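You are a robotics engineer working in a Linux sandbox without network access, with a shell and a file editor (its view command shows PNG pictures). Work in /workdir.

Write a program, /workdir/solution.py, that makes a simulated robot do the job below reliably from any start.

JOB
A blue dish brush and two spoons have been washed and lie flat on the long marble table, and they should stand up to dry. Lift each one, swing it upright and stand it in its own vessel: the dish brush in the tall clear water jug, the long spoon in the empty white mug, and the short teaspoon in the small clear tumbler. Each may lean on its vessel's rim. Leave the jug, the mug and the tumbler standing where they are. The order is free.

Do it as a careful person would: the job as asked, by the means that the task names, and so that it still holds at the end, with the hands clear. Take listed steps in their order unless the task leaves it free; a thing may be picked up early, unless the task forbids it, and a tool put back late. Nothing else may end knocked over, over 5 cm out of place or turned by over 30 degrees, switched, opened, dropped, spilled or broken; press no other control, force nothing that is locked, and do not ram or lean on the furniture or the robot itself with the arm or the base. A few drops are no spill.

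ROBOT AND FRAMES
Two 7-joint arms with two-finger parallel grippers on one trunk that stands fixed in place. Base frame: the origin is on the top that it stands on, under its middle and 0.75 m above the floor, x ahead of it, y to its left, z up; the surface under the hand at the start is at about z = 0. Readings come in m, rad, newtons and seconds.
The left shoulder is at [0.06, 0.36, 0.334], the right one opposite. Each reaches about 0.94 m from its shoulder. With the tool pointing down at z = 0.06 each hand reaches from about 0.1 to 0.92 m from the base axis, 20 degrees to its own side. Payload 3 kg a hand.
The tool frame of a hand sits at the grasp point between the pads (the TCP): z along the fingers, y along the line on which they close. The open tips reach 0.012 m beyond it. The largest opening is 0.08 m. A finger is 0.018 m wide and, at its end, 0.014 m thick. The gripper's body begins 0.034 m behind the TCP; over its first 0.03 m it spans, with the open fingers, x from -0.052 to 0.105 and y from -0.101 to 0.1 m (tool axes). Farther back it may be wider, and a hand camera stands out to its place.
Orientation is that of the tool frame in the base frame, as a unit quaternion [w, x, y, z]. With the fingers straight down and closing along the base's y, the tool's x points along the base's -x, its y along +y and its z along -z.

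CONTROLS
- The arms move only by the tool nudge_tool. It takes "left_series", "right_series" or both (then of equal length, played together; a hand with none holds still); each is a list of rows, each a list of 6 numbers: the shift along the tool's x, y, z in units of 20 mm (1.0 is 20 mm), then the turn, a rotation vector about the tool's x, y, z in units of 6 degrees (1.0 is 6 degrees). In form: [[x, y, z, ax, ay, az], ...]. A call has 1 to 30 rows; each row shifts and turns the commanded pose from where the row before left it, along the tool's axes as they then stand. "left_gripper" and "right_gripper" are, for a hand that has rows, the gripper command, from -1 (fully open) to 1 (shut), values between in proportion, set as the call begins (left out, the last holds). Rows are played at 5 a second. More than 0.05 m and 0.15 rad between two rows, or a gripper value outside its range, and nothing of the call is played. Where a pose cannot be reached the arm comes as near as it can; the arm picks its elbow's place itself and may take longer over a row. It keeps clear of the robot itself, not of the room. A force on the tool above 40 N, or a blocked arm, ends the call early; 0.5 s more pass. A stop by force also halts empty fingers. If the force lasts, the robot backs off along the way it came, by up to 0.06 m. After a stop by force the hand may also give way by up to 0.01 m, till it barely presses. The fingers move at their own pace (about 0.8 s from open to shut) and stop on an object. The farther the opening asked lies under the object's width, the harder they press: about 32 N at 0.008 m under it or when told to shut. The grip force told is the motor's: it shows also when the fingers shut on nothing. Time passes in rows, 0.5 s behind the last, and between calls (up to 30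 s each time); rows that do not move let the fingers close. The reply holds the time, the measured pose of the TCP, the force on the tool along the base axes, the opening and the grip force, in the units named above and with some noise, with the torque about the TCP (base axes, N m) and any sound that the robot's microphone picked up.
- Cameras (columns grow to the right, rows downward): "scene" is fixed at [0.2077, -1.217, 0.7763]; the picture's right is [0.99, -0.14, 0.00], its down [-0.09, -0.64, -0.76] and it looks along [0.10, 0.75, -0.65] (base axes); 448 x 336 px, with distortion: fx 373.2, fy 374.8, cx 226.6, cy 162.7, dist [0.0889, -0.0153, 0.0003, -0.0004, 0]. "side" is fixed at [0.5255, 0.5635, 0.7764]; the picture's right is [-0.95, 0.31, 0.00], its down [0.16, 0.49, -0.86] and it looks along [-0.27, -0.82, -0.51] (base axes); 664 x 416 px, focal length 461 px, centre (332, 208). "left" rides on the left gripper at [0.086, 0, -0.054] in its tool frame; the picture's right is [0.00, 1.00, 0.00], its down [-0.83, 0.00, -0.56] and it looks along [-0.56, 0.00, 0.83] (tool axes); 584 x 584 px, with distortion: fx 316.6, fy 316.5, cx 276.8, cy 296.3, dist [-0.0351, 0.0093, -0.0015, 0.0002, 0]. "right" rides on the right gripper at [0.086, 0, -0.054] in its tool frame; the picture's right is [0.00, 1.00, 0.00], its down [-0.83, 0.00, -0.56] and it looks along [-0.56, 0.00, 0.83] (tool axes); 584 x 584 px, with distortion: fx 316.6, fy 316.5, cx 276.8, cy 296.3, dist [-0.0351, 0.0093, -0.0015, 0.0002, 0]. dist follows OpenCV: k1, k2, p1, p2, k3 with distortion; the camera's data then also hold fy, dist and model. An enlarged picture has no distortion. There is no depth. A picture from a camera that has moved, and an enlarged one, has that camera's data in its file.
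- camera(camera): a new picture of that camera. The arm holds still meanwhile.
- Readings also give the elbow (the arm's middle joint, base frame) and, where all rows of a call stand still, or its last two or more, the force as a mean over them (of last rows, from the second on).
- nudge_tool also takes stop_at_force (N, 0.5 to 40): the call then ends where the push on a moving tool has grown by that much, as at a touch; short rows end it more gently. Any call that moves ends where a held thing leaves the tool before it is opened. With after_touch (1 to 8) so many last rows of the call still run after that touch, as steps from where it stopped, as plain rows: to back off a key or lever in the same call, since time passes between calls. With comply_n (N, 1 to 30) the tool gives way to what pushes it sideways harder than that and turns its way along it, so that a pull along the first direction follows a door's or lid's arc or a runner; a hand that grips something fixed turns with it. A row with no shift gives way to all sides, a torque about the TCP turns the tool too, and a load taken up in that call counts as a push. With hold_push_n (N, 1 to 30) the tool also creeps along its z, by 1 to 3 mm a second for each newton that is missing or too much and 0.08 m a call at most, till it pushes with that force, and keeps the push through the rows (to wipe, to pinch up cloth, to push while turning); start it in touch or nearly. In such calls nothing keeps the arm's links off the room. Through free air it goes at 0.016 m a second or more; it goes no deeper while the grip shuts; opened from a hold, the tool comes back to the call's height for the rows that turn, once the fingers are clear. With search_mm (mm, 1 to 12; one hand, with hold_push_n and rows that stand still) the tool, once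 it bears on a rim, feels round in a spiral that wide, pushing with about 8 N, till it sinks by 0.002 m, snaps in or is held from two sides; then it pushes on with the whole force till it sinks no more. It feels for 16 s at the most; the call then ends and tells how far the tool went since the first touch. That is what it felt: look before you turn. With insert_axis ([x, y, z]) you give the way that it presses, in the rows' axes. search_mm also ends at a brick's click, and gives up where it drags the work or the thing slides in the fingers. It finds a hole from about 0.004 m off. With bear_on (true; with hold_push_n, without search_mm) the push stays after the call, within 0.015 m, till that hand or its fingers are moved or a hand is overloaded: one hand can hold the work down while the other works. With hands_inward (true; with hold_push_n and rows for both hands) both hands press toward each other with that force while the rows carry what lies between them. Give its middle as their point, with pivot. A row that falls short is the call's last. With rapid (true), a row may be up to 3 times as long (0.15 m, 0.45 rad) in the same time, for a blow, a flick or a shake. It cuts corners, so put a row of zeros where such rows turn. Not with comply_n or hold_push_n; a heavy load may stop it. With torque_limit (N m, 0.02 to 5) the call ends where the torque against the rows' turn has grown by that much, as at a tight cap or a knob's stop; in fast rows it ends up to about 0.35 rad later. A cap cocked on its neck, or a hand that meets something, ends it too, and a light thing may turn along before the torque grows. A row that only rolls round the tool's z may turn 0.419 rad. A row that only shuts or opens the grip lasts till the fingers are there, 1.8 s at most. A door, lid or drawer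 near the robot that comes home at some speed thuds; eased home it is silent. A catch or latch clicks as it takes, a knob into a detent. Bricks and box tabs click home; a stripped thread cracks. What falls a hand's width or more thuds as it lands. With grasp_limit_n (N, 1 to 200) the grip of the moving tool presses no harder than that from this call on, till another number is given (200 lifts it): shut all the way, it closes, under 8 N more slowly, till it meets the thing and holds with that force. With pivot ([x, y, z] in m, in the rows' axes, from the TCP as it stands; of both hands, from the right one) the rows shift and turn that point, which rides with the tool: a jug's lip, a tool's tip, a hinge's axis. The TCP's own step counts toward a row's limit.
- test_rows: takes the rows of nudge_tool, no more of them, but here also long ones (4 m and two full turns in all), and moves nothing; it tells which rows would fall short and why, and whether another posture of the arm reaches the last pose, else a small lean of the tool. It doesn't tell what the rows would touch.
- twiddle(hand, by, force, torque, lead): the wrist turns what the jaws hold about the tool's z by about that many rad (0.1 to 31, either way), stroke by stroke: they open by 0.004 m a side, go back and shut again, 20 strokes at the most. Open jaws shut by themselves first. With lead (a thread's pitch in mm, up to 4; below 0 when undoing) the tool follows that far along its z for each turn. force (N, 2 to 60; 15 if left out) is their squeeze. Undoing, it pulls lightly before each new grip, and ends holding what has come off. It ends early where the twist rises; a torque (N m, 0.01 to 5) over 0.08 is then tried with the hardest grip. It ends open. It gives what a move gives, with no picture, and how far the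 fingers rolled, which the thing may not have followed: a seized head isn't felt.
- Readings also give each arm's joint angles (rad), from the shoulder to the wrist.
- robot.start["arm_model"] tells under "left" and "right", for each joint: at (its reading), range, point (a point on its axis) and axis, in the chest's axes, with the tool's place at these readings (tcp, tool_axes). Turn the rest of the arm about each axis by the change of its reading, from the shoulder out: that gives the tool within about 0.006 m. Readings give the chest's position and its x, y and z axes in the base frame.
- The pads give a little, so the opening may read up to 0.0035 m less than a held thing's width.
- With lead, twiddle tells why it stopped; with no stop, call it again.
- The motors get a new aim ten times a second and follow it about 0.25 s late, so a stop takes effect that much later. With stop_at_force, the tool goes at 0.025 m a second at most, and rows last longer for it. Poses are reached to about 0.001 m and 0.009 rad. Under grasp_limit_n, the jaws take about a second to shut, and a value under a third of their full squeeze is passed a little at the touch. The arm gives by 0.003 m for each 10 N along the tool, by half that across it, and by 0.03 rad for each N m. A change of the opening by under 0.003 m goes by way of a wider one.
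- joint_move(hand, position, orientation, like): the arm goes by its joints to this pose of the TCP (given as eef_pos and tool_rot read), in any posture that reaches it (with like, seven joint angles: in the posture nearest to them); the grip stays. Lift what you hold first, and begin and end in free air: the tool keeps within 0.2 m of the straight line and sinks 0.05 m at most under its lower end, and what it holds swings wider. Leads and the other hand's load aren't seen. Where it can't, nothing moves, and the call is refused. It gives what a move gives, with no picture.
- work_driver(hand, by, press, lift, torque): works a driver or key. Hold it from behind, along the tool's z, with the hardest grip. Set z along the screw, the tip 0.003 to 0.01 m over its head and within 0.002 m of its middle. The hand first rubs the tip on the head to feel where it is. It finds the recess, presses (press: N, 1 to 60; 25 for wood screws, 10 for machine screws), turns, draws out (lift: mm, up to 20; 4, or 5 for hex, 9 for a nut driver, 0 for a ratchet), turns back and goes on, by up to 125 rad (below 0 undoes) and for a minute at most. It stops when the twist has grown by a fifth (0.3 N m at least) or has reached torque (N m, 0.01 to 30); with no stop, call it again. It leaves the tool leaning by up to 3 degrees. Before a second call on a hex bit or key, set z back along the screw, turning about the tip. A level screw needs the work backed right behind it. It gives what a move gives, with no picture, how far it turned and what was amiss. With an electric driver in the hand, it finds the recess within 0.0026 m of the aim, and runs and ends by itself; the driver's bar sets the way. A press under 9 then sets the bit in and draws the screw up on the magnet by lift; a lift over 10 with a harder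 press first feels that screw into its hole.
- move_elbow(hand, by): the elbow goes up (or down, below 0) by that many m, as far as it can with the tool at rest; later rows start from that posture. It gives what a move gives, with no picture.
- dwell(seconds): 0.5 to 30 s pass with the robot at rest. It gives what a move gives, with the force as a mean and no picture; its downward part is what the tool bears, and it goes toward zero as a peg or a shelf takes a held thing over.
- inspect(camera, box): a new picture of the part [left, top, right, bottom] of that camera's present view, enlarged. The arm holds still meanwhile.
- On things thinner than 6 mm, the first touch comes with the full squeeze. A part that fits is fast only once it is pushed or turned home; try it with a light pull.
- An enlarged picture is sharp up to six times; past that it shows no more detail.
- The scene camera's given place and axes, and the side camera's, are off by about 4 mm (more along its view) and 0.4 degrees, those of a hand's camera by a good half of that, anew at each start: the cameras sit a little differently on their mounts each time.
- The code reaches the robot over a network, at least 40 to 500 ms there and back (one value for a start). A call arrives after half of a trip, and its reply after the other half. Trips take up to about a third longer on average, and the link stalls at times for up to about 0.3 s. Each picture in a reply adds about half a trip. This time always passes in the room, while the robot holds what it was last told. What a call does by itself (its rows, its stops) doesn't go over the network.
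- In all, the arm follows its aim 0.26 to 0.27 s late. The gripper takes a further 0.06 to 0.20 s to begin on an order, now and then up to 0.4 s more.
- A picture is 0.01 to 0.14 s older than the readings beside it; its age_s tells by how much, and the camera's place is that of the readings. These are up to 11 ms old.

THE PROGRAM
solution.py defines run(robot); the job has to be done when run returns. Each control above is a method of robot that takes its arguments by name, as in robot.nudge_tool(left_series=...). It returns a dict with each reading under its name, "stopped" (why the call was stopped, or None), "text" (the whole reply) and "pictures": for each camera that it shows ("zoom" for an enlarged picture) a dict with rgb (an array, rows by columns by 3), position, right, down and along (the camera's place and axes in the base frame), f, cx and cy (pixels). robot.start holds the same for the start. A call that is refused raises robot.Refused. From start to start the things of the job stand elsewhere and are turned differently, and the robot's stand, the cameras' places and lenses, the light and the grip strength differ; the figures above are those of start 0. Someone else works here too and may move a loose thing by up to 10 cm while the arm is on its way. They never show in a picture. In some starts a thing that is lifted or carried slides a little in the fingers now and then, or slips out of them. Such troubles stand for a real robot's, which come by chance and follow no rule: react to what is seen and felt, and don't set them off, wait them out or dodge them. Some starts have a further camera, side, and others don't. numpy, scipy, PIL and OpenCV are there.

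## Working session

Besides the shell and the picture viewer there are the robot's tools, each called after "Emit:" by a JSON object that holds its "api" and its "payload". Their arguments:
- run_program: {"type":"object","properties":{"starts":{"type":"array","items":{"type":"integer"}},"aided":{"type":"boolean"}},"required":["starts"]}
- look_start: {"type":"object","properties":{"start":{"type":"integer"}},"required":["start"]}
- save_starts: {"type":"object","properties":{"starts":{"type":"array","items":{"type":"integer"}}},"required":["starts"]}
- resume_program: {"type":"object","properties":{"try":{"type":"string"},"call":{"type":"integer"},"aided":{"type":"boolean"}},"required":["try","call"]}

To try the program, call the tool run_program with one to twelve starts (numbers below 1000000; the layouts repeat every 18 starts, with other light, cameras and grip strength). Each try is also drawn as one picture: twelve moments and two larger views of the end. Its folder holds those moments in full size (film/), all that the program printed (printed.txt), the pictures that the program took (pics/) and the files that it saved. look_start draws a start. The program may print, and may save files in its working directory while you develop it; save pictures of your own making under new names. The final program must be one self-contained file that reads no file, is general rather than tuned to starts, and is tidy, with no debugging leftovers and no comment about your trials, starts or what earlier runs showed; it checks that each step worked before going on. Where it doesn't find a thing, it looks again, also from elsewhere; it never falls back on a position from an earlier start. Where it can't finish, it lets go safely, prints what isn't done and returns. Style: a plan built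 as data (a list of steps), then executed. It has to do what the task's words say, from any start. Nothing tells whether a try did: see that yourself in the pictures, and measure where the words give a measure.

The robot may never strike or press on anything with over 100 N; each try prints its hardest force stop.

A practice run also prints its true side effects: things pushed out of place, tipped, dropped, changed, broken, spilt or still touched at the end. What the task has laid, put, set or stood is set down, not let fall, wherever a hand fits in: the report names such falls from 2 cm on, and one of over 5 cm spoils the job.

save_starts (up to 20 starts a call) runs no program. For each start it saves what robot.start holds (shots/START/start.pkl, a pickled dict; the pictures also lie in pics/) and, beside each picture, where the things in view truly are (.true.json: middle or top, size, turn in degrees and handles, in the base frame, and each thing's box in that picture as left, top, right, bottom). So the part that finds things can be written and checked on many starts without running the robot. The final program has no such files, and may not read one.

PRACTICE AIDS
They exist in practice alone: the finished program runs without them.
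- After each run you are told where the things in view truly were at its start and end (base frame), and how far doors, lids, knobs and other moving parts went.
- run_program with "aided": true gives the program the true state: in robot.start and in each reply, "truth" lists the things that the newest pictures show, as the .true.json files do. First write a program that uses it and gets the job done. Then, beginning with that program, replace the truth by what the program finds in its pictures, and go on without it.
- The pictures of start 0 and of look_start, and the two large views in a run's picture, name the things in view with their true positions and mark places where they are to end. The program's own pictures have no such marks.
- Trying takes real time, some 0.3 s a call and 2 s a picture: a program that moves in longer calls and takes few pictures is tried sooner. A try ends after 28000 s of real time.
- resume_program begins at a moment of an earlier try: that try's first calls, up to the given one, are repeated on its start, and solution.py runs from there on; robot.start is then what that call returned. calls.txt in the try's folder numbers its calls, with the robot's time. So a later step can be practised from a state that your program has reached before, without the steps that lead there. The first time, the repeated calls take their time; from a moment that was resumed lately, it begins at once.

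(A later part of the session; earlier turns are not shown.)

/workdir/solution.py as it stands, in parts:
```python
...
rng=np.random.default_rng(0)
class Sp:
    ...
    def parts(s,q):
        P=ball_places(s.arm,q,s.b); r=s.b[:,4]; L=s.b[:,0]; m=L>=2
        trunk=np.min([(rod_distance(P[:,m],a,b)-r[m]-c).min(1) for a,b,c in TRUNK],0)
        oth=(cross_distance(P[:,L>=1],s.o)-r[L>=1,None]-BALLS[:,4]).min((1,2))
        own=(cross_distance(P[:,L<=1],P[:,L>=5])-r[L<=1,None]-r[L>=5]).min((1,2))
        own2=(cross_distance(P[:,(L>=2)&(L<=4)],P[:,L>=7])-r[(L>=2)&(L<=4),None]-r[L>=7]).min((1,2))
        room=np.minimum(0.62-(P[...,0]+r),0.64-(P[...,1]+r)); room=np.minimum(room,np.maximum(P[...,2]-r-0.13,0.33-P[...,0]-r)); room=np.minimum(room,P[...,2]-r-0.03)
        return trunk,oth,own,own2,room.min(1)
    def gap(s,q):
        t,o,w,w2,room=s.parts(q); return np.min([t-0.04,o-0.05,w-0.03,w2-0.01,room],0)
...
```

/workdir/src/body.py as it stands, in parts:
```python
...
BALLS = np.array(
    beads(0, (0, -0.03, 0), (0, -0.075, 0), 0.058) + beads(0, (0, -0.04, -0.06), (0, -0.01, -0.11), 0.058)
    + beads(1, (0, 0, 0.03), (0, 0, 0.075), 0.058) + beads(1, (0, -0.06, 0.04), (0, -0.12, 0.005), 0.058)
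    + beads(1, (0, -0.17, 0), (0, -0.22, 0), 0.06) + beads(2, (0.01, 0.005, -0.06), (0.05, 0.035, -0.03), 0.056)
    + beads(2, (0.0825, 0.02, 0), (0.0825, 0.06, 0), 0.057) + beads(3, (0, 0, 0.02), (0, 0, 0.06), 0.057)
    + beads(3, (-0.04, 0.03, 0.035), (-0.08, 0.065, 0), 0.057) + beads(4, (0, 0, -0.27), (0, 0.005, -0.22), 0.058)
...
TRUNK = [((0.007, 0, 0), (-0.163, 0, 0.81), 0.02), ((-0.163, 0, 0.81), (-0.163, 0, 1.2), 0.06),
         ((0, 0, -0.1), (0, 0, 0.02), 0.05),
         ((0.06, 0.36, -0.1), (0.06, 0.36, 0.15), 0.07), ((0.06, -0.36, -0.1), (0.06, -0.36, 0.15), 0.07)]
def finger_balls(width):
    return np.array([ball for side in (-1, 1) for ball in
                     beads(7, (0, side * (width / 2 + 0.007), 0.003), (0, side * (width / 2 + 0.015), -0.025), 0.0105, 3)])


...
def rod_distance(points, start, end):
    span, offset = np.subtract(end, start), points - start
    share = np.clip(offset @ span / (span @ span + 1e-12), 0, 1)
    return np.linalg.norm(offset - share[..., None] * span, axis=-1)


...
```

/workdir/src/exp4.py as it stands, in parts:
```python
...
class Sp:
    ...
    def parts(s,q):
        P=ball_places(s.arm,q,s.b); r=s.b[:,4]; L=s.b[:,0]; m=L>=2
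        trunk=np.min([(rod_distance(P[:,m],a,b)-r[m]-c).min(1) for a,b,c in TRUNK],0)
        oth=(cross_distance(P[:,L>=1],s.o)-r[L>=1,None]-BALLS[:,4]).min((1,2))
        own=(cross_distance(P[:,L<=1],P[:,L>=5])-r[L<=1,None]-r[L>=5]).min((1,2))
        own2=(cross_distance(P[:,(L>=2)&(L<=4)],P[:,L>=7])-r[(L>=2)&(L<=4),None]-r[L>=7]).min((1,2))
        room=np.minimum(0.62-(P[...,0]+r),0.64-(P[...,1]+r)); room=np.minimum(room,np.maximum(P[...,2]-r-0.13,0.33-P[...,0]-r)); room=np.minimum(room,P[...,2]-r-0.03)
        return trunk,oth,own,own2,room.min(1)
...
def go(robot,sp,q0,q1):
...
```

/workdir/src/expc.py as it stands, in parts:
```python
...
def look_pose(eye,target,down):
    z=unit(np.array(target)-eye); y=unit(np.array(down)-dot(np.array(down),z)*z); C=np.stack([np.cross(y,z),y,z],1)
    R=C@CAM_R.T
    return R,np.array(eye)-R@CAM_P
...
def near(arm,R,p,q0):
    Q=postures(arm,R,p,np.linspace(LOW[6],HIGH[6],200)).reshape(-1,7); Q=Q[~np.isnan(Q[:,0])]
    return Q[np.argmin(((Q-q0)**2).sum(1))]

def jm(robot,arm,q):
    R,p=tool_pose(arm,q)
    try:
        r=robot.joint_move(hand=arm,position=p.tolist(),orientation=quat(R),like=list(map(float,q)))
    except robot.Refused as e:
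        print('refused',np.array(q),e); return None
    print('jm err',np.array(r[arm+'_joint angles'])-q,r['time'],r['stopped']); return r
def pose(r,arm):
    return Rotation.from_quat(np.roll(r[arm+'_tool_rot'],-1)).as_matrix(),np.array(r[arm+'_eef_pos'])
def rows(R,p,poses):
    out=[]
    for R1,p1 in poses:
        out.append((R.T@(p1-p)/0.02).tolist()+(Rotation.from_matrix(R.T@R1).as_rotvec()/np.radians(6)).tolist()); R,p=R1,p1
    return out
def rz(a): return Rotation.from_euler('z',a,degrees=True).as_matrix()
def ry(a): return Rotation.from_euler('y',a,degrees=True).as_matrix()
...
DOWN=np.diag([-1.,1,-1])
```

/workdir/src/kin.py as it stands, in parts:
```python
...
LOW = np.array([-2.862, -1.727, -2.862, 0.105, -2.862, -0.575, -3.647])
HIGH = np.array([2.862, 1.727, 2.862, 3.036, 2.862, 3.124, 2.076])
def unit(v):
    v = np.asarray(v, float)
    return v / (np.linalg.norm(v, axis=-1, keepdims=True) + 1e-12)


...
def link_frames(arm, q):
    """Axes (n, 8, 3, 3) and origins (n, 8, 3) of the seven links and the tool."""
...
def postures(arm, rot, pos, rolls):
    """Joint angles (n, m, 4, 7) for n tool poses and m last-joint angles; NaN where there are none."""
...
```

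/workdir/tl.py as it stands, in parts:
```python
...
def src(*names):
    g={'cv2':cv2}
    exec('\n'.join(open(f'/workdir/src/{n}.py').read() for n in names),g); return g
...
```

```bash
cd /workdir; cat > an4.py <<'E'
from tl import *
import re,sys
globals().update(src('kin','body','expc','exp4'))
LOG=pickle.load(open(sys.argv[1],'rb'))
E=np.array([l[3]-l[2] for l in LOG if l[0]=='jm']); print('jm err',np.percentile(np.abs(E).max(1),[50,75,90,100]),len(E))
prev=None
for i,l in enumerate(LOG):
    if l[0]=='jm' and (np.abs(l[3]-l[2]).max()>0.2 or l[4]): print(i,l[1],'from',prev,'want',l[2],'got',l[3],l[4])
    if l[0]=='jmref': print(i,'ref from',prev,l[2])
    if l[0]=='jm': prev=l[3]
from collections import Counter
print(Counter(re.search(r'\(row \d+: ([^;]*)',l[6]).group(1) if '(row' in l[6] else l[6] for l in LOG if l[0]=='probe'))
B=np.vstack([BALLS,finger_balls(0)]); H=B[B[:,0]==7]
for l in LOG:
    if l[0]!='probe': continue
    m=re.search(r'\(row (\d+): ([^;]*); short by ([\d.]+) m and ([\d.]+)',l[6])
    if not m or 'body' not in m[2] or int(m[1])<3: continue
    P=l[4]; p=P[int(m[1])-1]+unit(P[0]-P[1])*float(m[3]); W=H[:,1:4]@l[3].T+p
    d=np.array([rod_distance(W,a,b)-H[:,4] for a,b,c in TRUNK]); k,j=np.unravel_index(np.argmin(d-np.array([t[2] for t in TRUNK])[:,None]),d.shape)
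    print(l[1][0],'rod',k,'axisdist %.3f'%d[k,j],'ball',H[j,1:4],'z %.3f'%W[j,2],'az %4.0f'%np.degrees(np.arctan2(*(W[j]-l[5])[1::-1])),'tcp r %.3f'%np.linalg.norm((p-l[5])[:2]),m[3],m[4])
E
python3 an4.py runs/006_start1/log.pkl | cut -c1-260 | head -120
```

```text
jm err [0.018 0.037 0.085 4.233] 132
77 ref from [ 0.185 -0.913  0.443  1.098 -1.627  1.806 -1.969] [ 0.748 -0.842  1.136  1.017 -1.859  1.807 -2.094]
156 left from [ 1.267 -0.789  1.004  2.114  0.614  1.196 -1.641] want [ 1.271 -0.92   0.766  1.852  1.038  1.411 -2.455] got [ 1.515 -0.754  0.738  1.874  0.813  1.239 -2.349] None
177 left from [ 1.487 -0.745  0.325  1.026  0.014  2.217 -1.953] want [ 0.689 -0.95   1.164  1.496  0.422  1.432 -2.018] got [ 0.81  -0.702  1.293  1.51   0.113  1.372 -1.833] None
198 left from [ 0.565 -1.148  1.419  1.682 -0.08   1.756 -0.696] want [ 0.808 -1.344  0.644  1.56  -0.166  1.918 -0.281] got [ 1.703 -0.476  1.023  1.442 -0.958  2.435  0.461] None
199 ref from [ 1.703 -0.476  1.023  1.442 -0.958  2.435  0.461] [ 0.895 -0.573  0.227  1.411 -0.18   1.266 -1.014]
299 right from [ 2.058 -0.482  1.78   2.423 -1.442  2.293  0.082] want [ 1.875 -0.755  0.963  2.087 -1.347  2.004  0.669] got [ 2.234 -0.485  0.813  2.073 -1.553  2.299  0.705] None
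300 right from [ 2.234 -0.485  0.813  2.073 -1.553  2.299  0.705] want [ 1.706 -1.051  0.129  1.75  -1.24   1.69   1.251] got [-2.527 -0.897 -0.115  1.834  2.798  2.7    0.347] None
316 right from [ 1.789 -0.705 -0.403  1.772  0.058  1.203 -1.806] want [ 1.993 -1.096  0.051  1.725  0.922  2.075 -2.003] got [ 0.716 -1.019 -0.175  1.665  1.805  2.983 -2.243] None
317 right from [ 0.716 -1.019 -0.175  1.665  1.805  2.983 -2.243] want [ 1.599 -0.481  0.771  2.166  0.724  1.624 -2.203] got [ 1.356 -0.672  0.527  1.967  1.004  1.925 -2.231] stopped (right hand): the arm was blocked; the commanded pose is now the measured o
Counter({"the arm would meet the robot's body": 174, 'the arm is stretched': 3, 'the arm would meet the other arm': 2, 'joint 2, 7 at its end (1 is at the shoulder)': 2, 'joint 3, 7 at its end (1 is at the shoulder)': 1, 'joint 3, 5 at its end (1 is at the sho
l rod 4 axisdist 0.094 ball [ 0.089  0.    -0.06 ] z 0.114 az   84 tcp r 0.158 0.008 0.0
l rod 4 axisdist 0.089 ball [ 0.089  0.    -0.06 ] z 0.159 az   84 tcp r 0.153 0.003 0.0
l rod 4 axisdist 0.096 ball [ 0.089  0.    -0.06 ] z 0.113 az   79 tcp r 0.145 0.006 0.0
l rod 4 axisdist 0.101 ball [ 0.089  0.    -0.06 ] z 0.089 az   38 tcp r 0.180 0.007 0.0
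l rod 4 axisdist 0.142 ball [ 0.089  0.    -0.06 ] z 0.121 az  163 tcp r 0.173 0.006 0.0
l rod 4 axisdist 0.151 ball [ 0.089  0.    -0.06 ] z 0.166 az  163 tcp r 0.182 0.003 0.0
l rod 4 axisdist 0.161 ball [ 0.089  0.    -0.06 ] z 0.226 az  163 tcp r 0.176 0.003 0.0
l rod 4 axisdist 0.140 ball [ 0.089  0.    -0.06 ] z 0.107 az  142 tcp r 0.183 0.004 0.0
l rod 4 axisdist 0.149 ball [ 0.    -0.007  0.003] z 0.015 az  174 tcp r 0.165 0.009 0.0
l rod 4 axisdist 0.140 ball [0.    0.007 0.003] z 0.019 az  157 tcp r 0.154 0.004 0.0
l rod 0 axisdist 0.015 ball [ 0.    -0.082 -0.052] z 0.100 az  175 tcp r 0.099 0.006 0.0
l rod 0 axisdist 0.005 ball [ 0.    -0.082 -0.052] z 0.145 az  176 tcp r 0.098 0.005 0.0
l rod 0 axisdist 0.008 ball [ 0.    -0.082 -0.052] z 0.205 az  175 tcp r 0.113 0.003 0.0
l rod 0 axisdist 0.024 ball [ 0.    -0.075 -0.08 ] z 0.094 az  176 tcp r 0.132 0.005 0.0
l rod 2 axisdist 0.054 ball [ 0.    -0.007  0.003] z 0.013 az  143 tcp r 0.070 0.006 0.0
l rod 2 axisdist 0.043 ball [ 0.    -0.007  0.003] z 0.020 az  162 tcp r 0.060 0.007 0.0
l rod 0 axisdist 0.026 ball [ 0.    -0.082 -0.052] z 0.089 az  153 tcp r 0.117 0.007 0.0
l rod 4 axisdist 0.126 ball [ 0.     0.082 -0.052] z 0.107 az  125 tcp r 0.162 0.006 0.0
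l rod 4 axisdist 0.120 ball [ 0.     0.082 -0.052] z 0.152 az  124 tcp r 0.155 0.005 0.0
l rod 4 axisdist 0.128 ball [ 0.     0.082 -0.052] z 0.212 az  124 tcp r 0.149 0.005 0.0
l rod 4 axisdist 0.118 ball [ 0.     0.075 -0.08 ] z 0.119 az  100 tcp r 0.163 0.007 0.0
l rod 4 axisdist 0.158 ball [ 0.     0.082 -0.052] z 0.112 az  157 tcp r 0.176 0.009 0.0
l rod 4 axisdist 0.126 ball [0.    0.007 0.003] z 0.021 az  114 tcp r 0.140 0.007 0.0
l rod 4 axisdist 0.157 ball [ 0.     0.082 -0.052] z 0.101 az  154 tcp r 0.182 0.009 0.0
l rod 4 axisdist 0.086 ball [ 0.    -0.007  0.003] z 0.016 az   65 tcp r 0.100 0.007 0.0
l rod 4 axisdist 0.108 ball [ 0.    -0.007  0.003] z 0.061 az   66 tcp r 0.122 0.006 0.0
l rod 4 axisdist 0.108 ball [ 0.    -0.007  0.003] z 0.121 az   66 tcp r 0.122 0.006 0.0
l rod 4 axisdist 0.089 ball [ 0.    -0.007  0.003] z 0.019 az   49 tcp r 0.103 0.004 0.0
l rod 4 axisdist 0.099 ball [ 0.089  0.    -0.06 ] z 0.121 az   53 tcp r 0.132 0.005 0.0
l rod 4 axisdist 0.112 ball [ 0.089  0.    -0.06 ] z 0.106 az   43 tcp r 0.181 0.008 0.0
l rod 4 axisdist 0.043 ball [ 0.    -0.007  0.003] z 0.014 az   87 tcp r 0.061 0.008 0.0
l rod 4 axisdist 0.143 ball [ 0.    -0.007  0.003] z 0.014 az  168 tcp r 0.156 0.006 0.0
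l rod 4 axisdist 0.168 ball [ 0.    -0.007  0.003] z 0.059 az  168 tcp r 0.182 0.003 0.0
l rod 4 axisdist 0.165 ball [ 0.    -0.007  0.003] z 0.119 az  168 tcp r 0.178 0.005 0.0
l rod 4 axisdist 0.130 ball [ 0.    -0.007  0.003] z 0.013 az  148 tcp r 0.145 0.006 0.0
l rod 4 axisdist 0.100 ball [ 0.089  0.    -0.06 ] z 0.106 az   60 tcp r 0.171 0.004 0.0
l rod 4 axisdist 0.097 ball [ 0.089  0.    -0.06 ] z 0.151 az   60 tcp r 0.167 0.006 0.0
l rod 4 axisdist 0.100 ball [ 0.089  0.    -0.06 ] z 0.078 az   20 tcp r 0.164 0.008 0.0
l rod 4 axisdist 0.098 ball [ 0.089  0.    -0.06 ] z 0.074 az   41 tcp r 0.162 0.006 0.0
l rod 4 axisdist 0.097 ball [ 0.089  0.    -0.06 ] z 0.109 az   74 tcp r 0.155 0.005 0.0
l rod 2 axisdist 0.042 ball [0.    0.007 0.003] z 0.014 az -172 tcp r 0.055 0.008 0.0
l rod 2 axisdist 0.056 ball [0.    0.007 0.003] z 0.059 az -172 tcp r 0.057 0.004 0.0
l rod 0 axisdist 0.014 ball [-0.035  0.015 -0.07 ] z 0.195 az -173 tcp r 0.046 0.005 0.0
l rod 2 axisdist 0.047 ball [0.    0.007 0.003] z 0.012 az -166 tcp r 0.063 0.004 0.0
l rod 2 axisdist 0.044 ball [0.    0.007 0.003] z 0.015 az -146 tcp r 0.060 0.007 0.0
l rod 2 axisdist 0.038 ball [ 0.    -0.007  0.003] z 0.014 az -179 tcp r 0.053 0.006 0.0
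l rod 2 axisdist 0.043 ball [0.    0.007 0.003] z 0.012 az -146 tcp r 0.058 0.005 0.0
l rod 2 axisdist 0.042 ball [ 0.    -0.007  0.003] z 0.012 az -170 tcp r 0.055 0.008 0.0
l rod 4 axisdist 0.128 ball [ 0.     0.082 -0.052] z 0.205 az  163 tcp r 0.182 0.003 0.0
l rod 4 axisdist 0.145 ball [0.    0.007 0.003] z 0.013 az  147 tcp r 0.158 0.008 0.0
l rod 4 axisdist 0.155 ball [0.    0.007 0.003] z 0.058 az  147 tcp r 0.167 0.006 0.0
l rod 4 axisdist 0.155 ball [0.    0.007 0.003] z 0.118 az  147 tcp r 0.167 0.006 0.0
l rod 4 axisdist 0.136 ball [ 0.    -0.007  0.003] z 0.014 az  137 tcp r 0.149 0.005 0.0
l rod 4 axisdist 0.146 ball [0.    0.007 0.003] z 0.012 az  133 tcp r 0.158 0.008 0.0
l rod 4 axisdist 0.163 ball [0.    0.007 0.003] z 0.012 az  166 tcp r 0.176 0.009 0.0
l rod 2 axisdist 0.044 ball [0.    0.007 0.003] z 0.019 az  135 tcp r 0.061 0.008 0.0
l rod 0 axisdist 0.012 ball [ 0.     0.082 -0.052] z 0.156 az  149 tcp r 0.059 0.006 0.0
l rod 0 axisdist 0.011 ball [ 0.     0.082 -0.052] z 0.216 az  148 tcp r 0.064 0.005 0.0
l rod 2 axisdist 0.048 ball [0.    0.007 0.003] z 0.020 az  134 tcp r 0.064 0.005 0.0
l rod 0 axisdist 0.022 ball [ 0.     0.082 -0.052] z 0.105 az  134 tcp r 0.087 0.006 0.0
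l rod 2 axisdist 0.047 ball [0.    0.007 0.003] z 0.015 az  130 tcp r 0.065 0.006 0.0
l rod 2 axisdist 0.050 ball [0.    0.007 0.003] z 0.018 az  161 tcp r 0.063 0.004 0.0
l rod 4 axisdist 0.099 ball [ 0.089  0.    -0.06 ] z 0.118 az   83 tcp r 0.135 0.008 0.0
l rod 4 axisdist 0.086 ball [ 0.089  0.    -0.06 ] z 0.163 az   85 tcp r 0.122 0.006 0.0
l rod 4 axisdist 0.108 ball [ 0.    -0.007  0.003] z 0.119 az   67 tcp r 0.122 0.006 0.0
l rod 4 axisdist 0.099 ball [ 0.089  0.    -0.06 ] z 0.110 az   81 tcp r 0.169 0.008 0.0
l rod 4 axisdist 0.099 ball [ 0.089  0.    -0.06 ] z 0.102 az   65 tcp r 0.163 0.007 0.0
l rod 4 axisdist 0.087 ball [0.    0.007 0.003] z 0.011 az   68 tcp r 0.101 0.008 0.0
l rod 4 axisdist 0.093 ball [0.    0.007 0.003] z 0.010 az   52 tcp r 0.107 0.008 0.0
l rod 4 axisdist 0.095 ball [ 0.089  0.    -0.06 ] z 0.156 az  138 tcp r 0.162 0.006 0.0
l rod 4 axisdist 0.113 ball [ 0.089  0.    -0.06 ] z 0.216 az  138 tcp r 0.162 0.006 0.0
l rod 4 axisdist 0.126 ball [ 0.089  0.    -0.06 ] z 0.117 az  125 tcp r 0.149 0.005 0.0
l rod 2 axisdist 0.045 ball [ 0.    -0.007  0.003] z 0.016 az -179 tcp r 0.059 0.006 0.0
l rod 2 axisdist 0.062 ball [0.    0.007 0.003] z 0.057 az -166 tcp r 0.064 0.005 0.0
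l rod 0 axisdist 0.012 ball [ 0.    -0.007  0.003] z 0.121 az  179 tcp r 0.044 0.003 0.0
l rod 2 axisdist 0.036 ball [0.    0.007 0.003] z 0.013 az -174 tcp r 0.054 0.007 0.0
l rod 2 axisdist 0.042 ball [ 0.    -0.007  0.003] z 0.015 az -151 tcp r 0.059 0.006 0.0
l rod 2 axisdist 0.056 ball [ 0.    -0.007  0.003] z 0.020 az  170 tcp r 0.069 0.005 0.0
l rod 2 axisdist 0.046 ball [0.    0.007 0.003] z 0.010 az  174 tcp r 0.059 0.006 0.0
l rod 2 axisdist 0.054 ball [ 0.    -0.007  0.003] z 0.018 az -171 tcp r 0.070 0.006 0.0
r rod 4 axisdist 0.089 ball [ 0.     0.082 -0.052] z 0.112 az  -85 tcp r 0.119 0.009 0.0
r rod 4 axisdist 0.083 ball [ 0.     0.082 -0.052] z 0.157 az  -85 tcp r 0.113 0.003 0.0
r rod 4 axisdist 0.091 ball [0.    0.007 0.003] z 0.124 az  -85 tcp r 0.108 0.004 0.0
r rod 4 axisdist 0.093 ball [ 0.     0.082 -0.052] z 0.088 az  -72 tcp r 0.166 0.005 0.0
r rod 4 axisdist 0.074 ball [0.    0.007 0.003] z 0.021 az  -75 tcp r 0.088 0.007 0.0
r rod 4 axisdist 0.080 ball [0.    0.007 0.003] z 0.020 az -108 tcp r 0.094 0.007 0.0
r rod 4 axisdist 0.091 ball [ 0.     0.082 -0.052] z 0.107 az  -77 tcp r 0.129 0.008 0.0
r rod 4 axisdist 0.080 ball [0.    0.007 0.003] z 0.020 az  -79 tcp r 0.096 0.003 0.0
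r rod 4 axisdist 0.096 ball [ 0.    -0.082 -0.052] z 0.151 az  133 tcp r 0.150 0.006 0.0
r rod 4 axisdist 0.109 ball [ 0.    -0.082 -0.052] z 0.211 az  133 tcp r 0.148 0.004 0.0
r rod 4 axisdist 0.128 ball [ 0.    -0.007  0.003] z 0.021 az  143 tcp r 0.142 0.003 0.0
r rod 4 axisdist 0.138 ball [ 0.    -0.082 -0.052] z 0.110 az  136 tcp r 0.176 0.009 0.0
r rod 4 axisdist 0.136 ball [ 0.    -0.007  0.003] z 0.021 az  151 tcp r 0.150 0.006 0.0
r rod 4 axisdist 0.105 ball [ 0.    -0.082 -0.052] z 0.107 az  110 tcp r 0.148 0.004 0.0
r rod 4 axisdist 0.120 ball [ 0.    -0.007  0.003] z 0.021 az  137 tcp r 0.135 0.008 0.0
r rod 0 axisdist 0.006 ball [ 0.089  0.    -0.06 ] z 0.119 az -146 tcp r 0.065 0.006 0.0
r rod 0 axisdist 0.006 ball [ 0.089  0.    -0.06 ] z 0.164 az -148 tcp r 0.070 0.006 0.0
r rod 0 axisdist 0.009 ball [ 0.089  0.    -0.06 ] z 0.224 az -150 tcp r 0.082 0.006 0.0
r rod 2 axisdist 0.041 ball [ 0.    -0.007  0.003] z 0.012 az -145 tcp r 0.058 0.005 0.0
r rod 0 axisdist 0.008 ball [ 0.089  0.    -0.06 ] z 0.114 az  140 tcp r 0.066 0.007 0.0
r rod 2 axisdist 0.045 ball [ 0.    -0.007  0.003] z 0.014 az -143 tcp r 0.058 0.005 0.0
r rod 0 axisdist 0.016 ball [ 0.089  0.    -0.06 ] z 0.094 az  153 tcp r 0.109 0.005 0.0
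r rod 2 axisdist 0.049 ball [ 0.    -0.007  0.003] z 0.017 az -165 tcp r 0.066 0.007 0.0
r rod 4 axisdist 0.122 ball [ 0.089  0.    -0.06 ] z 0.117 az -133 tcp r 0.158 0.008 0.0
r rod 4 axisdist 0.126 ball [ 0.089  0.    -0.06 ] z 0.162 az -134 tcp r 0.162 0.006 0.0
r rod 4 axisdist 0.140 ball [ 0.089  0.    -0.06 ] z 0.222 az -134 tcp r 0.160 0.004 0.0
r rod 4 axisdist 0.117 ball [ 0.    -0.007  0.003] z 0.016 az -137 tcp r 0.131 0.004 0.0
r rod 4 axisdist 0.160 ball [ 0.    -0.007  0.003] z 0.014 az -130 tcp r 0.177 0.004 0.0
r rod 4 axisdist 0.137 ball [ 0.089  0.    -0.06 ] z 0.118 az -143 tcp r 0.184 0.005 0.0
```

```bash
cd /workdir; cat > an5.py <<'E'
from tl import *
import re,sys
globals().update(src('kin','body','expc','exp4'))
LOG=pickle.load(open(sys.argv[1],'rb'))
prev={'right':np.array([-1.3,-0.5,0,2.0,0,1.6,-1.3]),'left':np.array([0.0,-0.5,0,2.0,0,1.6,0])}
out=[]
for i,l in enumerate(LOG):
    if l[0] not in('jm','jmref'): continue
    a=l[1]; Q=np.linspace(prev[a],l[2],30); A,O=link_frames(a,Q); P=O[:,7]
    dev=rod_distance(P,P[0],P[-1]).max(); sink=min(P[0,2],P[-1,2])-P[:,2].min()
    sp=Sp(a,prev['left' if a=='right' else 'right']); parts=np.array(sp.parts(Q)).min(1)
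    err=np.abs(l[3]-l[2]).max() if l[0]=='jm' else 9
    out.append((err,f'{i} {a[0]} err {err:.2f} dev {dev:.2f} sink {sink:.3f} parts {parts[:4]} elbow {O[-1,3]} tcp {P[-1]} q {l[2]}'))
    if l[0]=='jm': prev[a]=l[3]
for e,t in sorted(out,reverse=True)[:22]: print(t)
print()
for e,t in sorted(out,key=lambda x:-float(x[1].split('sink ')[1].split()[0]))[:8]: print(t)
E
python3 an5.py runs/006_start1/log.pkl
```

```text
77 l err 9.00 dev 0.05 sink 0.000 parts [0.077 0.46  0.406 0.042] elbow [-0.147  0.45   0.57 ] tcp [-0.296  0.363  1.033] q [ 0.748 -0.842  1.136  1.017 -1.859  1.807 -2.094]
199 l err 9.00 dev 0.12 sink 0.000 parts [-0.03   0.267  0.302  0.027] elbow [-0.019  0.429  0.643] tcp [0.188 0.025 0.93 ] q [ 0.895 -0.573  0.227  1.411 -0.18   1.266 -1.014]
300 r err 4.23 dev 0.09 sink 0.000 parts [0.046 0.39  0.296 0.039] elbow [ 0.081 -0.593  0.562] tcp [ 0.187 -0.287  0.932] q [ 1.706 -1.051  0.129  1.75  -1.24   1.69   1.251]
316 r err 1.28 dev 0.09 sink 0.000 parts [0.113 0.217 0.324 0.036] elbow [ 0.156 -0.584  0.552] tcp [-0.125 -0.435  0.804] q [ 1.993 -1.096  0.051  1.725  0.922  2.075 -2.003]
198 l err 0.90 dev 0.04 sink 0.000 parts [0.068 0.314 0.343 0.033] elbow [-0.178  0.538  0.469] tcp [-0.186  0.243  0.771] q [ 0.808 -1.344  0.644  1.56  -0.166  1.918 -0.281]
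299 r err 0.36 dev 0.05 sink 0.000 parts [0.176 0.49  0.193 0.056] elbow [ 0.05  -0.554  0.596] tcp [-0.215 -0.237  0.74 ] q [ 1.875 -0.755  0.963  2.087 -1.347  2.004  0.669]
177 l err 0.31 dev 0.08 sink 0.000 parts [0.095 0.366 0.34  0.041] elbow [-0.172  0.453  0.544] tcp [-0.394 -0.006  0.615] q [ 0.689 -0.95   1.164  1.496  0.422  1.432 -2.018]
317 r err 0.30 dev 0.17 sink 0.000 parts [-0.05   0.258  0.245  0.022] elbow [ 0.005 -0.455  0.642] tcp [-0.339 -0.187  0.424] q [ 1.599 -0.481  0.771  2.166  0.724  1.624 -2.203]
156 l err 0.24 dev 0.01 sink 0.000 parts [0.116 0.353 0.308 0.032] elbow [-0.058  0.549  0.573] tcp [-0.412  0.165  0.665] q [ 1.271 -0.92   0.766  1.852  1.038  1.411 -2.455]
313 r err 0.20 dev 0.02 sink 0.000 parts [0.209 0.082 0.353 0.03 ] elbow [ 0.108 -0.307  0.653] tcp [0.493 0.144 0.517] q [ 1.283 -0.037 -0.39   1.908 -0.494  0.577 -0.809]
197 l err 0.19 dev 0.04 sink 0.000 parts [0.142 0.291 0.342 0.026] elbow [-0.242  0.443  0.428] tcp [-0.273 -0.007  0.472] q [ 0.525 -1.334  1.317  1.68   0.067  1.759 -0.839]
159 l err 0.11 dev 0.02 sink 0.000 parts [0.295 0.385 0.338 0.043] elbow [0.136 0.472 0.631] tcp [0.457 0.042 0.881] q [ 1.826 -0.621 -0.585  1.682  1.659 -0.153 -1.988]
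73 l err 0.10 dev 0.02 sink 0.000 parts [0.063 0.115 0.317 0.027] elbow [-0.067  0.214  0.597] tcp [0.399 0.105 0.678] q [-0.541 -0.79   0.807  1.706  0.072  1.585 -1.009]
61 l err 0.09 dev 0.01 sink 0.000 parts [0.173 0.173 0.159 0.052] elbow [0.1   0.281 0.648] tcp [ 0.217 -0.13   0.237] q [-1.204 -0.029  2.224  2.561  1.933  1.035  0.068]
172 l err 0.09 dev 0.02 sink 0.000 parts [0.216 0.096 0.352 0.038] elbow [0.093 0.301 0.654] tcp [ 0.439 -0.206  0.692] q [ 0.644 -0.05   0.334  1.698  0.626  0.374 -0.513]
205 r err 0.09 dev 0.09 sink 0.000 parts [0.105 0.446 0.111 0.027] elbow [ 0.085 -0.478  0.638] tcp [ 0.079 -0.559  0.1  ] q [-1.147  0.126 -0.318  2.723  0.038  1.221 -1.61 ]
106 l err 0.08 dev 0.12 sink 0.000 parts [0.064 0.067 0.275 0.038] elbow [0.104 0.31  0.654] tcp [ 0.497 -0.163  0.669] q [ 0.699 -0.051  0.119  1.823 -0.581  0.104 -1.866]
257 r err 0.08 dev 0.06 sink 0.000 parts [0.238 0.456 0.21  0.026] elbow [-0.098 -0.387  0.619] tcp [ 0.307 -0.832  0.639] q [-0.212 -0.659 -0.81   2.123  0.794  0.701 -1.112]
80 l err 0.08 dev 0.06 sink 0.000 parts [0.054 0.46  0.402 0.046] elbow [-0.087  0.359  0.626] tcp [-0.381  0.133  1.064] q [ 0.591 -0.387  1.6    0.617 -0.553  0.999 -2.669]
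201 l err 0.08 dev 0.01 sink 0.000 parts [0.09  0.425 0.338 0.056] elbow [0.109 0.485 0.632] tcp [-0.034  0.14   0.914] q [ 1.96  -0.678  0.023  1.314 -0.041  1.68   0.121]
76 l err 0.07 dev 0.05 sink 0.000 parts [0.08  0.424 0.404 0.038] elbow [-0.144  0.37   0.589] tcp [-0.114  0.415  1.068] q [ 0.237 -0.896  0.476  1.102 -1.693  1.841 -1.97 ]
60 l err 0.07 dev 0.02 sink 0.002 parts [0.286 0.281 0.163 0.043] elbow [0.144 0.456 0.635] tcp [ 0.301 -0.03   0.336] q [-1.434  0.478  2.125  2.642  1.402  0.94  -0.097]

301 r err 0.05 dev 0.27 sink 0.036 parts [0.134 0.083 0.327 0.014] elbow [ 0.028 -0.377  0.659] tcp [0.287 0.078 0.65 ] q [ 1.067 -0.341  0.238  1.815 -0.698  1.407  0.957]
43 l err 0.04 dev 0.01 sink 0.005 parts [0.059 0.188 0.259 0.026] elbow [-0.219  0.287  0.488] tcp [-0.117 -0.129  0.05 ] q [-0.016 -0.921  2.17   2.276  0.434  0.458 -0.998]
60 l err 0.07 dev 0.02 sink 0.002 parts [0.286 0.281 0.163 0.043] elbow [0.144 0.456 0.635] tcp [ 0.301 -0.03   0.336] q [-1.434  0.478  2.125  2.642  1.402  0.94  -0.097]
275 r err 0.01 dev 0.01 sink 0.002 parts [0.11  0.291 0.206 0.039] elbow [-0.181 -0.391  0.552] tcp [-0.185 -0.185  0.081] q [ 0.414 -0.674  2.165  2.36   0.461  1.434  0.652]
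228 r err 0.01 dev 0.01 sink 0.001 parts [0.043 0.326 0.128 0.03 ] elbow [-0.15  -0.427  0.575] tcp [-0.185 -0.076  0.1  ] q [-2.481  0.612 -1.18   2.561 -0.05   0.797 -0.834]
238 r err 0.02 dev 0.02 sink 0.001 parts [0.1   0.5   0.084 0.043] elbow [ 0.008 -0.438  0.647] tcp [-0.104 -0.475  0.1  ] q [-1.119  0.1   -1.373  2.81   0.107  1.105  0.233]
0 l err 0.02 dev 0.01 sink 0.000 parts [0.235 0.434 0.295 0.055] elbow [-0.003  0.349  0.654] tcp [0.446 0.208 0.474] q [ 0.001 -0.446  0.135  2.184  0.495  1.506  0.131]
1 l err 0.02 dev 0.00 sink 0.000 parts [0.229 0.417 0.276 0.056] elbow [0.012 0.338 0.656] tcp [0.416 0.095 0.418] q [ 0.001 -0.395  0.268  2.37   0.995  1.412  0.259]
```

```bash
cd /workdir; grep joint_move runs/006_start1/calls.txt | wc -l; python3 - <<'E'
s=open('src/exp4.py').read()
open('src/expp.py','w').write(s[:s.index('def run')])
E
cat > src/exp5.py <<'E'
def run(robot):
    park=np.array([-1.3,-0.5,0,2.0,0,1.6,-1.3]); parkl=np.array([0.0,-0.5,0,2.0,0,1.6,0])
    jm(robot,'right',park); r=jm(robot,'left',parkl)
    a=np.array([1.789,-0.705,-0.403,1.772,0.058,1.203,-1.806]); b=np.array([1.993,-1.096,0.051,1.725,0.922,2.075,-2.003])
    jm(robot,'left',np.array([-0.3,-0.9,0,2.4,0,1.6,0]))
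    for q in np.linspace(park,a,5)[1:]: jm(robot,'right',q)
    print('small steps')
    for q in np.linspace(a,b,7)[1:]: r=jm(robot,'right',q)
    r=robot.dwell(seconds=3); print(r['right_joint angles'])
    r=robot.nudge_tool(right_series=[[0]*6]*10); print(r['right_joint angles'])
    robot.camera(camera='right')
    r=jm(robot,'right',b)
    R,p=look_pose(np.array([0.3,0.3,0.75]),(-0.16,0,0.95),(0,0,-1)); q=near('left',R,p,parkl); print(q)
    sp=Sp('left',np.array(r['right_joint angles'])); go(robot,sp,np.array(r['left_joint angles']),q); robot.camera(camera='left')
E
cat src/kin.py src/body.py src/expc.py src/expp.py src/exp5.py > solution.py
```

```text
134
```

Emit:
{"api": "run_program", "payload": {"starts": [1]}}

```text
start 1: the program ran to its end; ended at 39 s after 18 calls; force stops 0; side effects: none; picture: runs/007_start1/film.png
truly, at the start (base frame, m): dish brush middle [0.141, -0.559, 0.02], turned -116.0 degrees; water jug middle [0.588, -0.756, 0.105], turned -164.0 degrees; spoon middle [0.085, -0.131, 0.009], turned 163.0 degrees; mug middle [0.611, -0.503, 0.048], turned -41.0 degrees; teaspoon middle [0.054, -0.277, 0.007], turned -176.0 degrees; tumbler middle [0.431, -0.384, 0.046], turned 12.0 degrees; bamboo lid middle [0.585, -0.13, 0.085], turned -88.0 degrees; bamboo lid middle [0.41, -0.2, 0.085], turned -93.0 degrees; tissue middle [0.407, -0.2, 0.068]
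truly, at the end (base frame, m): dish brush middle [0.141, -0.559, 0.02], turned -116.0 degrees; water jug middle [0.588, -0.756, 0.105], turned -164.0 degrees; spoon middle [0.085, -0.131, 0.009], turned 163.0 degrees; mug middle [0.611, -0.503, 0.048], turned -41.0 degrees; teaspoon middle [0.054, -0.277, 0.007], turned -176.0 degrees; tumbler middle [0.431, -0.384, 0.046], turned 12.0 degrees
jm err [ 0.001  0.001  0.     0.    -0.005 -0.001  0.005] 1.1 None
jm err [ 0.005  0.003 -0.002 -0.003 -0.003  0.     0.003] 3.9 None
jm err [ 0.009 -0.006 -0.005  0.005  0.    -0.005  0.007] 5.3 None
jm err [ 0.013 -0.001 -0.007 -0.002 -0.005  0.     0.006] 7.3 None
jm err [ 0.004  0.001 -0.002 -0.003 -0.001  0.004  0.003] 9.4 None
jm err [-0.015  0.005  0.007 -0.002  0.008  0.004 -0.004] 11.4 None
jm err [-0.038  0.009  0.017  0.001  0.028  0.    -0.02 ] 13.4 None
small steps
jm err [ 0.004 -0.001  0.001 -0.001 -0.008 -0.001  0.005] 14.4 None
jm err [ 0.007  0.001  0.001 -0.002 -0.009  0.     0.006] 15.4 None
jm err [-0.022 -0.     0.005  0.001  0.009  0.003 -0.006] 16.4 None
jm err [-0.01   0.001  0.001 -0.001  0.008  0.005 -0.004] 17.4 None
jm err [-0.004 -0.     0.001  0.     0.004  0.002  0.001] 18.5 None
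jm err [ 0.005 -0.004  0.001  0.005 -0.002 -0.007  0.003] 19.5 None
[1.998, -1.098, 0.051, 1.73, 0.922, 2.068, -1.998]
[1.998, -1.098, 0.051, 1.73, 0.922, 2.068, -1.998]
jm err [ 0.005 -0.002  0.     0.005  0.    -0.007  0.005] 26.5 None
[ 1.01  -1.221 -0.618  2.743  1.949  1.709  1.731]
no route
```

```bash
cd /workdir; cat > src/exp5.py <<'E'
def run(robot):
    park=np.array([-1.3,-0.5,0,2.0,0,1.6,-1.3]); parkl=np.array([0.0,-0.5,0,2.0,0,1.6,0])
    jm(robot,'right',park); r=jm(robot,'left',parkl)
    a=np.array([1.789,-0.705,-0.403,1.772,0.058,1.203,-1.806]); b=np.array([1.993,-1.096,0.051,1.725,0.922,2.075,-2.003])
    jm(robot,'left',np.array([-0.3,-0.9,0,2.4,0,1.6,0]))
    for q in np.linspace(park,a,5)[1:]: r=jm(robot,'right',q)
    for n in (3,2,1):
        print('steps',n)
        for q in np.linspace(a,b,n+1)[1:]: r=jm(robot,'right',q)
        print('back')
        for q in np.linspace(np.array(r['right_joint angles']),a,n+1)[1:]: r=jm(robot,'right',q)
    print('null space only')
    for q in np.linspace(a,parkl,4)[1:]: r=jm(robot,'right',q)
    R,p=pose(r,'right')
    for roll in (0.2,0.5,0.0):
        Q=postures('right',R,p,[roll]).reshape(-1,7); Q=Q[~np.isnan(Q[:,0])]; q=Q[np.argmin(np.linalg.norm(Q-r['right_joint angles'],axis=1))]; print(q); r=jm(robot,'right',q)
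    R,p=look_pose(np.array([0.3,-0.3,0.6]),(-0.16,0,0.95),(0,0,1)); q=near('right',R,p,parkl); print(q)
    sp=Sp('right',np.array(r['left_joint angles'])); print(sp.parts(q)); go(robot,sp,np.array(r['right_joint angles']),q); robot.camera(camera='right')
E
cat src/kin.py src/body.py src/expc.py src/expp.py src/exp5.py > solution.py
```

```text
(no output)
```

Emit:
{"api": "run_program", "payload": {"starts": [1]}}

```text
start 1: the program ran to its end; ended at 50 s after 28 calls; force stops 0; side effects: none; picture: runs/008_start1/film.png
truly, at the start (base frame, m): dish brush middle [0.141, -0.559, 0.02], turned -116.0 degrees; water jug middle [0.588, -0.756, 0.105], turned -164.0 degrees; spoon middle [0.085, -0.131, 0.009], turned 163.0 degrees; mug middle [0.611, -0.503, 0.048], turned -41.0 degrees; teaspoon middle [0.054, -0.277, 0.007], turned -176.0 degrees; tumbler middle [0.431, -0.384, 0.046], turned 12.0 degrees; bamboo lid middle [0.585, -0.13, 0.085], turned -88.0 degrees; bamboo lid middle [0.41, -0.2, 0.085], turned -93.0 degrees; tissue middle [0.407, -0.2, 0.068]
truly, at the end (base frame, m): dish brush middle [0.141, -0.559, 0.02], turned -116.0 degrees; water jug middle [0.588, -0.756, 0.105], turned -164.0 degrees; spoon middle [0.085, -0.131, 0.009], turned 163.0 degrees; mug middle [0.611, -0.503, 0.048], turned -41.0 degrees; teaspoon middle [0.054, -0.277, 0.007], turned -176.0 degrees; tumbler middle [0.431, -0.384, 0.046], turned 12.0 degrees
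jm err [ 0.001  0.001  0.     0.    -0.005 -0.001  0.005] 1.1 None
jm err [ 0.005  0.003 -0.002 -0.003 -0.003  0.     0.003] 3.9 None
jm err [ 0.009 -0.006 -0.005  0.005  0.    -0.005  0.007] 5.3 None
jm err [ 0.013 -0.001 -0.007 -0.002 -0.005  0.     0.006] 7.3 None
jm err [ 0.004  0.001 -0.002 -0.003 -0.001  0.004  0.003] 9.4 None
jm err [-0.015  0.005  0.007 -0.002  0.008  0.004 -0.004] 11.4 None
jm err [-0.038  0.009  0.017  0.001  0.028  0.    -0.02 ] 13.4 None
steps 3
jm err [ 0.004 -0.005  0.002  0.003 -0.007 -0.003  0.006] 14.6 None
jm err [-0.007  0.001 -0.001 -0.001  0.005  0.003 -0.006] 16.5 None
jm err [ 0.002 -0.005  0.001  0.003 -0.007 -0.007 -0.001] 17.7 None
back
jm err [-0.01  -0.001  0.001  0.002  0.01   0.002 -0.001] 19.7 None
jm err [ 0.008  0.001 -0.006 -0.003 -0.002  0.008  0.004] 20.9 None
jm err [-0.031  0.005  0.012  0.003  0.028  0.001 -0.018] 22.0 None
steps 2
jm err [-0.018 -0.     0.003  0.001  0.011  0.007 -0.01 ] 23.6 None
jm err [ 0.007 -0.002  0.001  0.001 -0.004 -0.007  0.005] 24.9 None
back
jm err [-0.014  0.002  0.001  0.     0.013  0.006 -0.006] 26.3 None
jm err [-0.03   0.01   0.009 -0.006  0.028  0.008 -0.016] 27.7 None
steps 1
jm err [-1.276  0.078 -0.224 -0.06   0.883  0.908 -0.236] 31.6 None
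back
jm err [-0.033  0.007  0.014  0.003  0.029 -0.002 -0.021] 34.8 None
null space only
jm err [-0.029  0.002  0.016  0.006  0.015 -0.005 -0.011] 36.5 None
jm err [ 0.008  0.001 -0.007 -0.001 -0.     0.002  0.   ] 38.2 None
jm err [-0.002  0.003  0.002 -0.002  0.     0.     0.005] 40.0 None
[ 0.526 -0.545 -0.363  1.993 -0.194  1.623  0.2  ]
jm err [-0.022  0.007  0.014 -0.002  0.007 -0.002 -0.012] 41.6 None
[ 1.147 -0.768 -0.693  1.965 -0.492  1.755  0.5  ]
jm err [-0.006  0.005  0.002 -0.     0.002 -0.003  0.001] 43.4 None
[-0.017 -0.497  0.012  1.998  0.006  1.6    0.   ]
jm err [ 0.005  0.001 -0.002 -0.001 -0.006 -0.     0.   ] 46.1 None
[ 1.177 -0.956 -0.833  2.162  0.954  2.055 -1.433]
(array([0.27]), array([0.497]), array([0.248]), array([0.028]), array([0.11]))
```

```bash
cd /workdir; cat > an5.py <<'E'
from tl import *
import re,sys
globals().update(src('kin','body','expc','exp4'))
LOG=pickle.load(open(sys.argv[1],'rb'))
prev={'right':np.array([-1.3,-0.5,0,2.0,0,1.6,-1.3]),'left':np.array([0.0,-0.5,0,2.0,0,1.6,0])}
out=[]
for i,l in enumerate(LOG):
    if l[0] not in('jm','jmref'): continue
    a=l[1]; Q=np.linspace(prev[a],l[2],30); A,O=link_frames(a,Q); P=O[:,7]; Z=A[:,7,:,2]
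    dev=np.linalg.norm(P-np.linspace(P[0],P[-1],30),axis=1).max(); rise=P[:,2].max()-max(P[0,2],P[-1,2])
    err=np.abs(l[3]-l[2]).max() if l[0]=='jm' else 9
    rot=Rotation.from_matrix(A[0,7].T@A[-1,7]).magnitude()
    out.append((err,i,dev,rise,rot,np.linalg.norm(P[-1]-P[0]),np.abs(Q[0]-Q[-1]).max(),Z[0,2],Z[-1,2],Z[:,2].max(),P[0,2],P[-1,2]))
    if l[0]=='jm': prev[a]=l[3]
out=np.array(sorted(out,reverse=True)); print('err i dev rise rot dist dq z0 z1 zmax h0 h1'); print(out[:14]); print(out[14:].max(0)); print(out[14:][np.argsort(-out[14:,2])[:5]])
E
python3 an5.py runs/006_start1/log.pkl; cp $(ls runs/008_start1/pics/*right.png | tail -1) /tmp/a.png
```

```text
err i dev rise rot dist dq z0 z1 zmax h0 h1
[[  9.    199.      0.119   0.      0.581   0.462   1.475  -0.377  -0.482  -0.377   0.77    0.93 ]
 [  9.     77.      0.054   0.004   0.973   0.193   0.693   0.128   0.597   0.597   1.068   1.033]
 [  4.233 300.      0.088   0.      1.385   0.447   0.684   0.337  -0.193   0.337   0.74    0.932]
 [  1.277 316.      0.087   0.024   1.541   0.561   0.872  -0.637  -0.733  -0.635   0.792   0.804]
 [  0.895 198.      0.043   0.      1.172   0.399   0.775  -0.361  -0.376  -0.354   0.473   0.771]
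 [  0.359 299.      0.05    0.      1.081   0.344   0.817   0.771   0.339   0.771   0.501   0.74 ]
 [  0.309 177.      0.083   0.      0.344   0.515   0.839  -0.799  -0.755  -0.725   0.885   0.615]
 [  0.301 317.      0.171   0.009   0.756   0.502   1.359  -0.731  -0.89   -0.561   0.804   0.424]
 [  0.244 156.      0.013   0.      0.908   0.217   0.814  -0.943  -0.779  -0.779   0.473   0.665]
 [  0.199 313.      0.018   0.      1.001   0.293   0.823  -0.986  -0.713  -0.713   0.255   0.517]
 [  0.186 197.      0.037   0.      1.142   0.379   0.674  -0.39   -0.356  -0.356   0.101   0.472]
 [  0.114 159.      0.022   0.      0.476   0.296   0.479   0.723   0.327   0.723   1.1     0.881]
 [  0.099  73.      0.027   0.      0.844   0.352   0.829  -0.983  -0.804  -0.804   0.396   0.678]
 [  0.09   61.      0.009   0.      0.403   0.164   0.568  -0.169  -0.287  -0.169   0.336   0.237]]
[  0.086 315.      0.286   0.056   1.991   0.857   3.594   0.977   0.977   0.977   1.227   1.228]
[[  0.046 301.      0.286   0.01    0.941   0.471   3.594  -0.194  -0.686  -0.076   0.932   0.65 ]
 [  0.037 107.      0.135   0.      1.842   0.857   0.721  -0.287   0.66    0.66    0.668   1.151]
 [  0.083 106.      0.125   0.      1.622   0.68    0.737  -0.901  -0.283  -0.283   0.101   0.669]
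 [  0.049 178.      0.113   0.      0.492   0.637   0.927  -0.756  -0.861  -0.756   0.614   0.1  ]
 [  0.015  21.      0.103   0.      1.785   0.557   0.884   0.908   0.103   0.908   1.227   1.04 ]]
```

View /tmp/a.png

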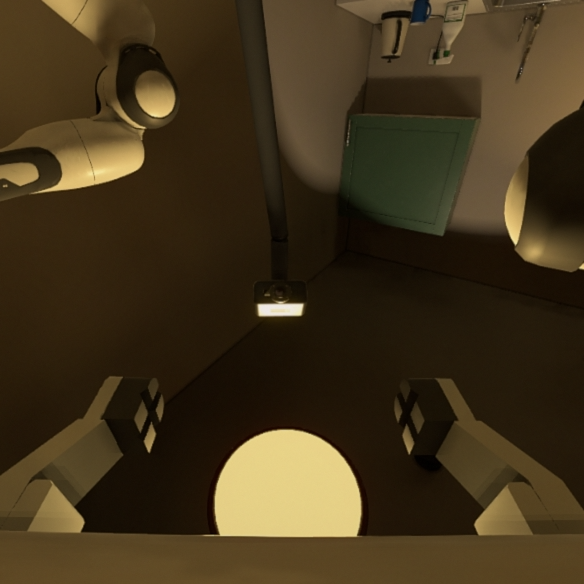

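```bash
cd /workdir
sed -i 's#/0.9)+1#/0.45)+1#; s#room=np.minimum(room,P\[...,2\]-r-0.03)#room=np.minimum(np.minimum(room,P[...,2]-r-0.03),0.95-P[...,2])#' src/expp.py
cat > src/exp6.py <<'E'
def run(robot):
    park=np.array([-1.3,-0.5,0,2.0,0,1.6,-1.3]); parkl=np.array([0.0,-0.5,0,2.0,0,1.6,0])
    jm(robot,'right',park); r=jm(robot,'left',parkl)
    c=np.array([0.06,-0.36,0])
    for arm,other,pk,azs in (('left',park,parkl,(50,)),('right',parkl,park,(0,-50,-100,-150,-180))):
        sp=Sp(arm,other)
        for az in azs:
            u=rz(az)@[1,0,0]; R=rz(az)@ry(35)@DOWN; p=c+u*0.25+[0,0,0.12]
            Q=postures(arm,R,p,np.linspace(LOW[6],HIGH[6],90)).reshape(-1,7); Q=Q[~np.isnan(Q[:,0])]
            Q=Q[sp.gap(Q)>0.0]
            if not len(Q): print('none',az); continue
            q0=np.array(r[arm+'_joint angles']); q=Q[np.argmin(np.linalg.norm(Q-q0,axis=1)-5*np.minimum(np.minimum(Q-LOW,HIGH-Q).min(1),0.4))]
            r=go(robot,sp,q0,q) or r
            for grip in (1,0.25):
                r=robot.nudge_tool(**{arm+'_series':[[0]*6]*5,arm+'_gripper':grip}); R0,p0=pose(r,arm)
                if np.linalg.norm(p0-p)>0.01: print('not there',az); continue
                for k in range(45 if grip==1 else 15):
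                    a=az+rng.uniform(-25,25); u1=rz(a)@[1,0,0]
                    if k%3==0: R1=rz(a)@ry(rng.uniform(35,60))@DOWN; z=rng.uniform(-0.01,0.1)
                    else: R1=rz(a+rng.uniform(-30,30))@ry(rng.uniform(0,55))@DOWN@rz(rng.uniform(-100,100)); z=rng.uniform(0,0.03)
                    P=np.linspace(c+u1*0.23+[0,0,z],c+u1*0.04+[0,0,z],29); poses=[(R1,x) for x in P]
                    t=robot.test_rows(**{arm+'_series':rows(R0,p0,poses)})['text']
                    LOG.append(('probe',arm,np.array(r[arm+'_joint angles']),R1,P,c,t,r[arm+'_grip_width']))
            r=robot.nudge_tool(**{arm+'_series':[[0]*6]*5,arm+'_gripper':1})
        if arm=='left': r=go(robot,sp,np.array(r[arm+'_joint angles']),pk) or r
    pickle.dump(LOG,open('log.pkl','wb'))
E
cat src/kin.py src/body.py src/expc.py src/expp.py src/exp6.py > solution.py
```

```text
(no output)
```

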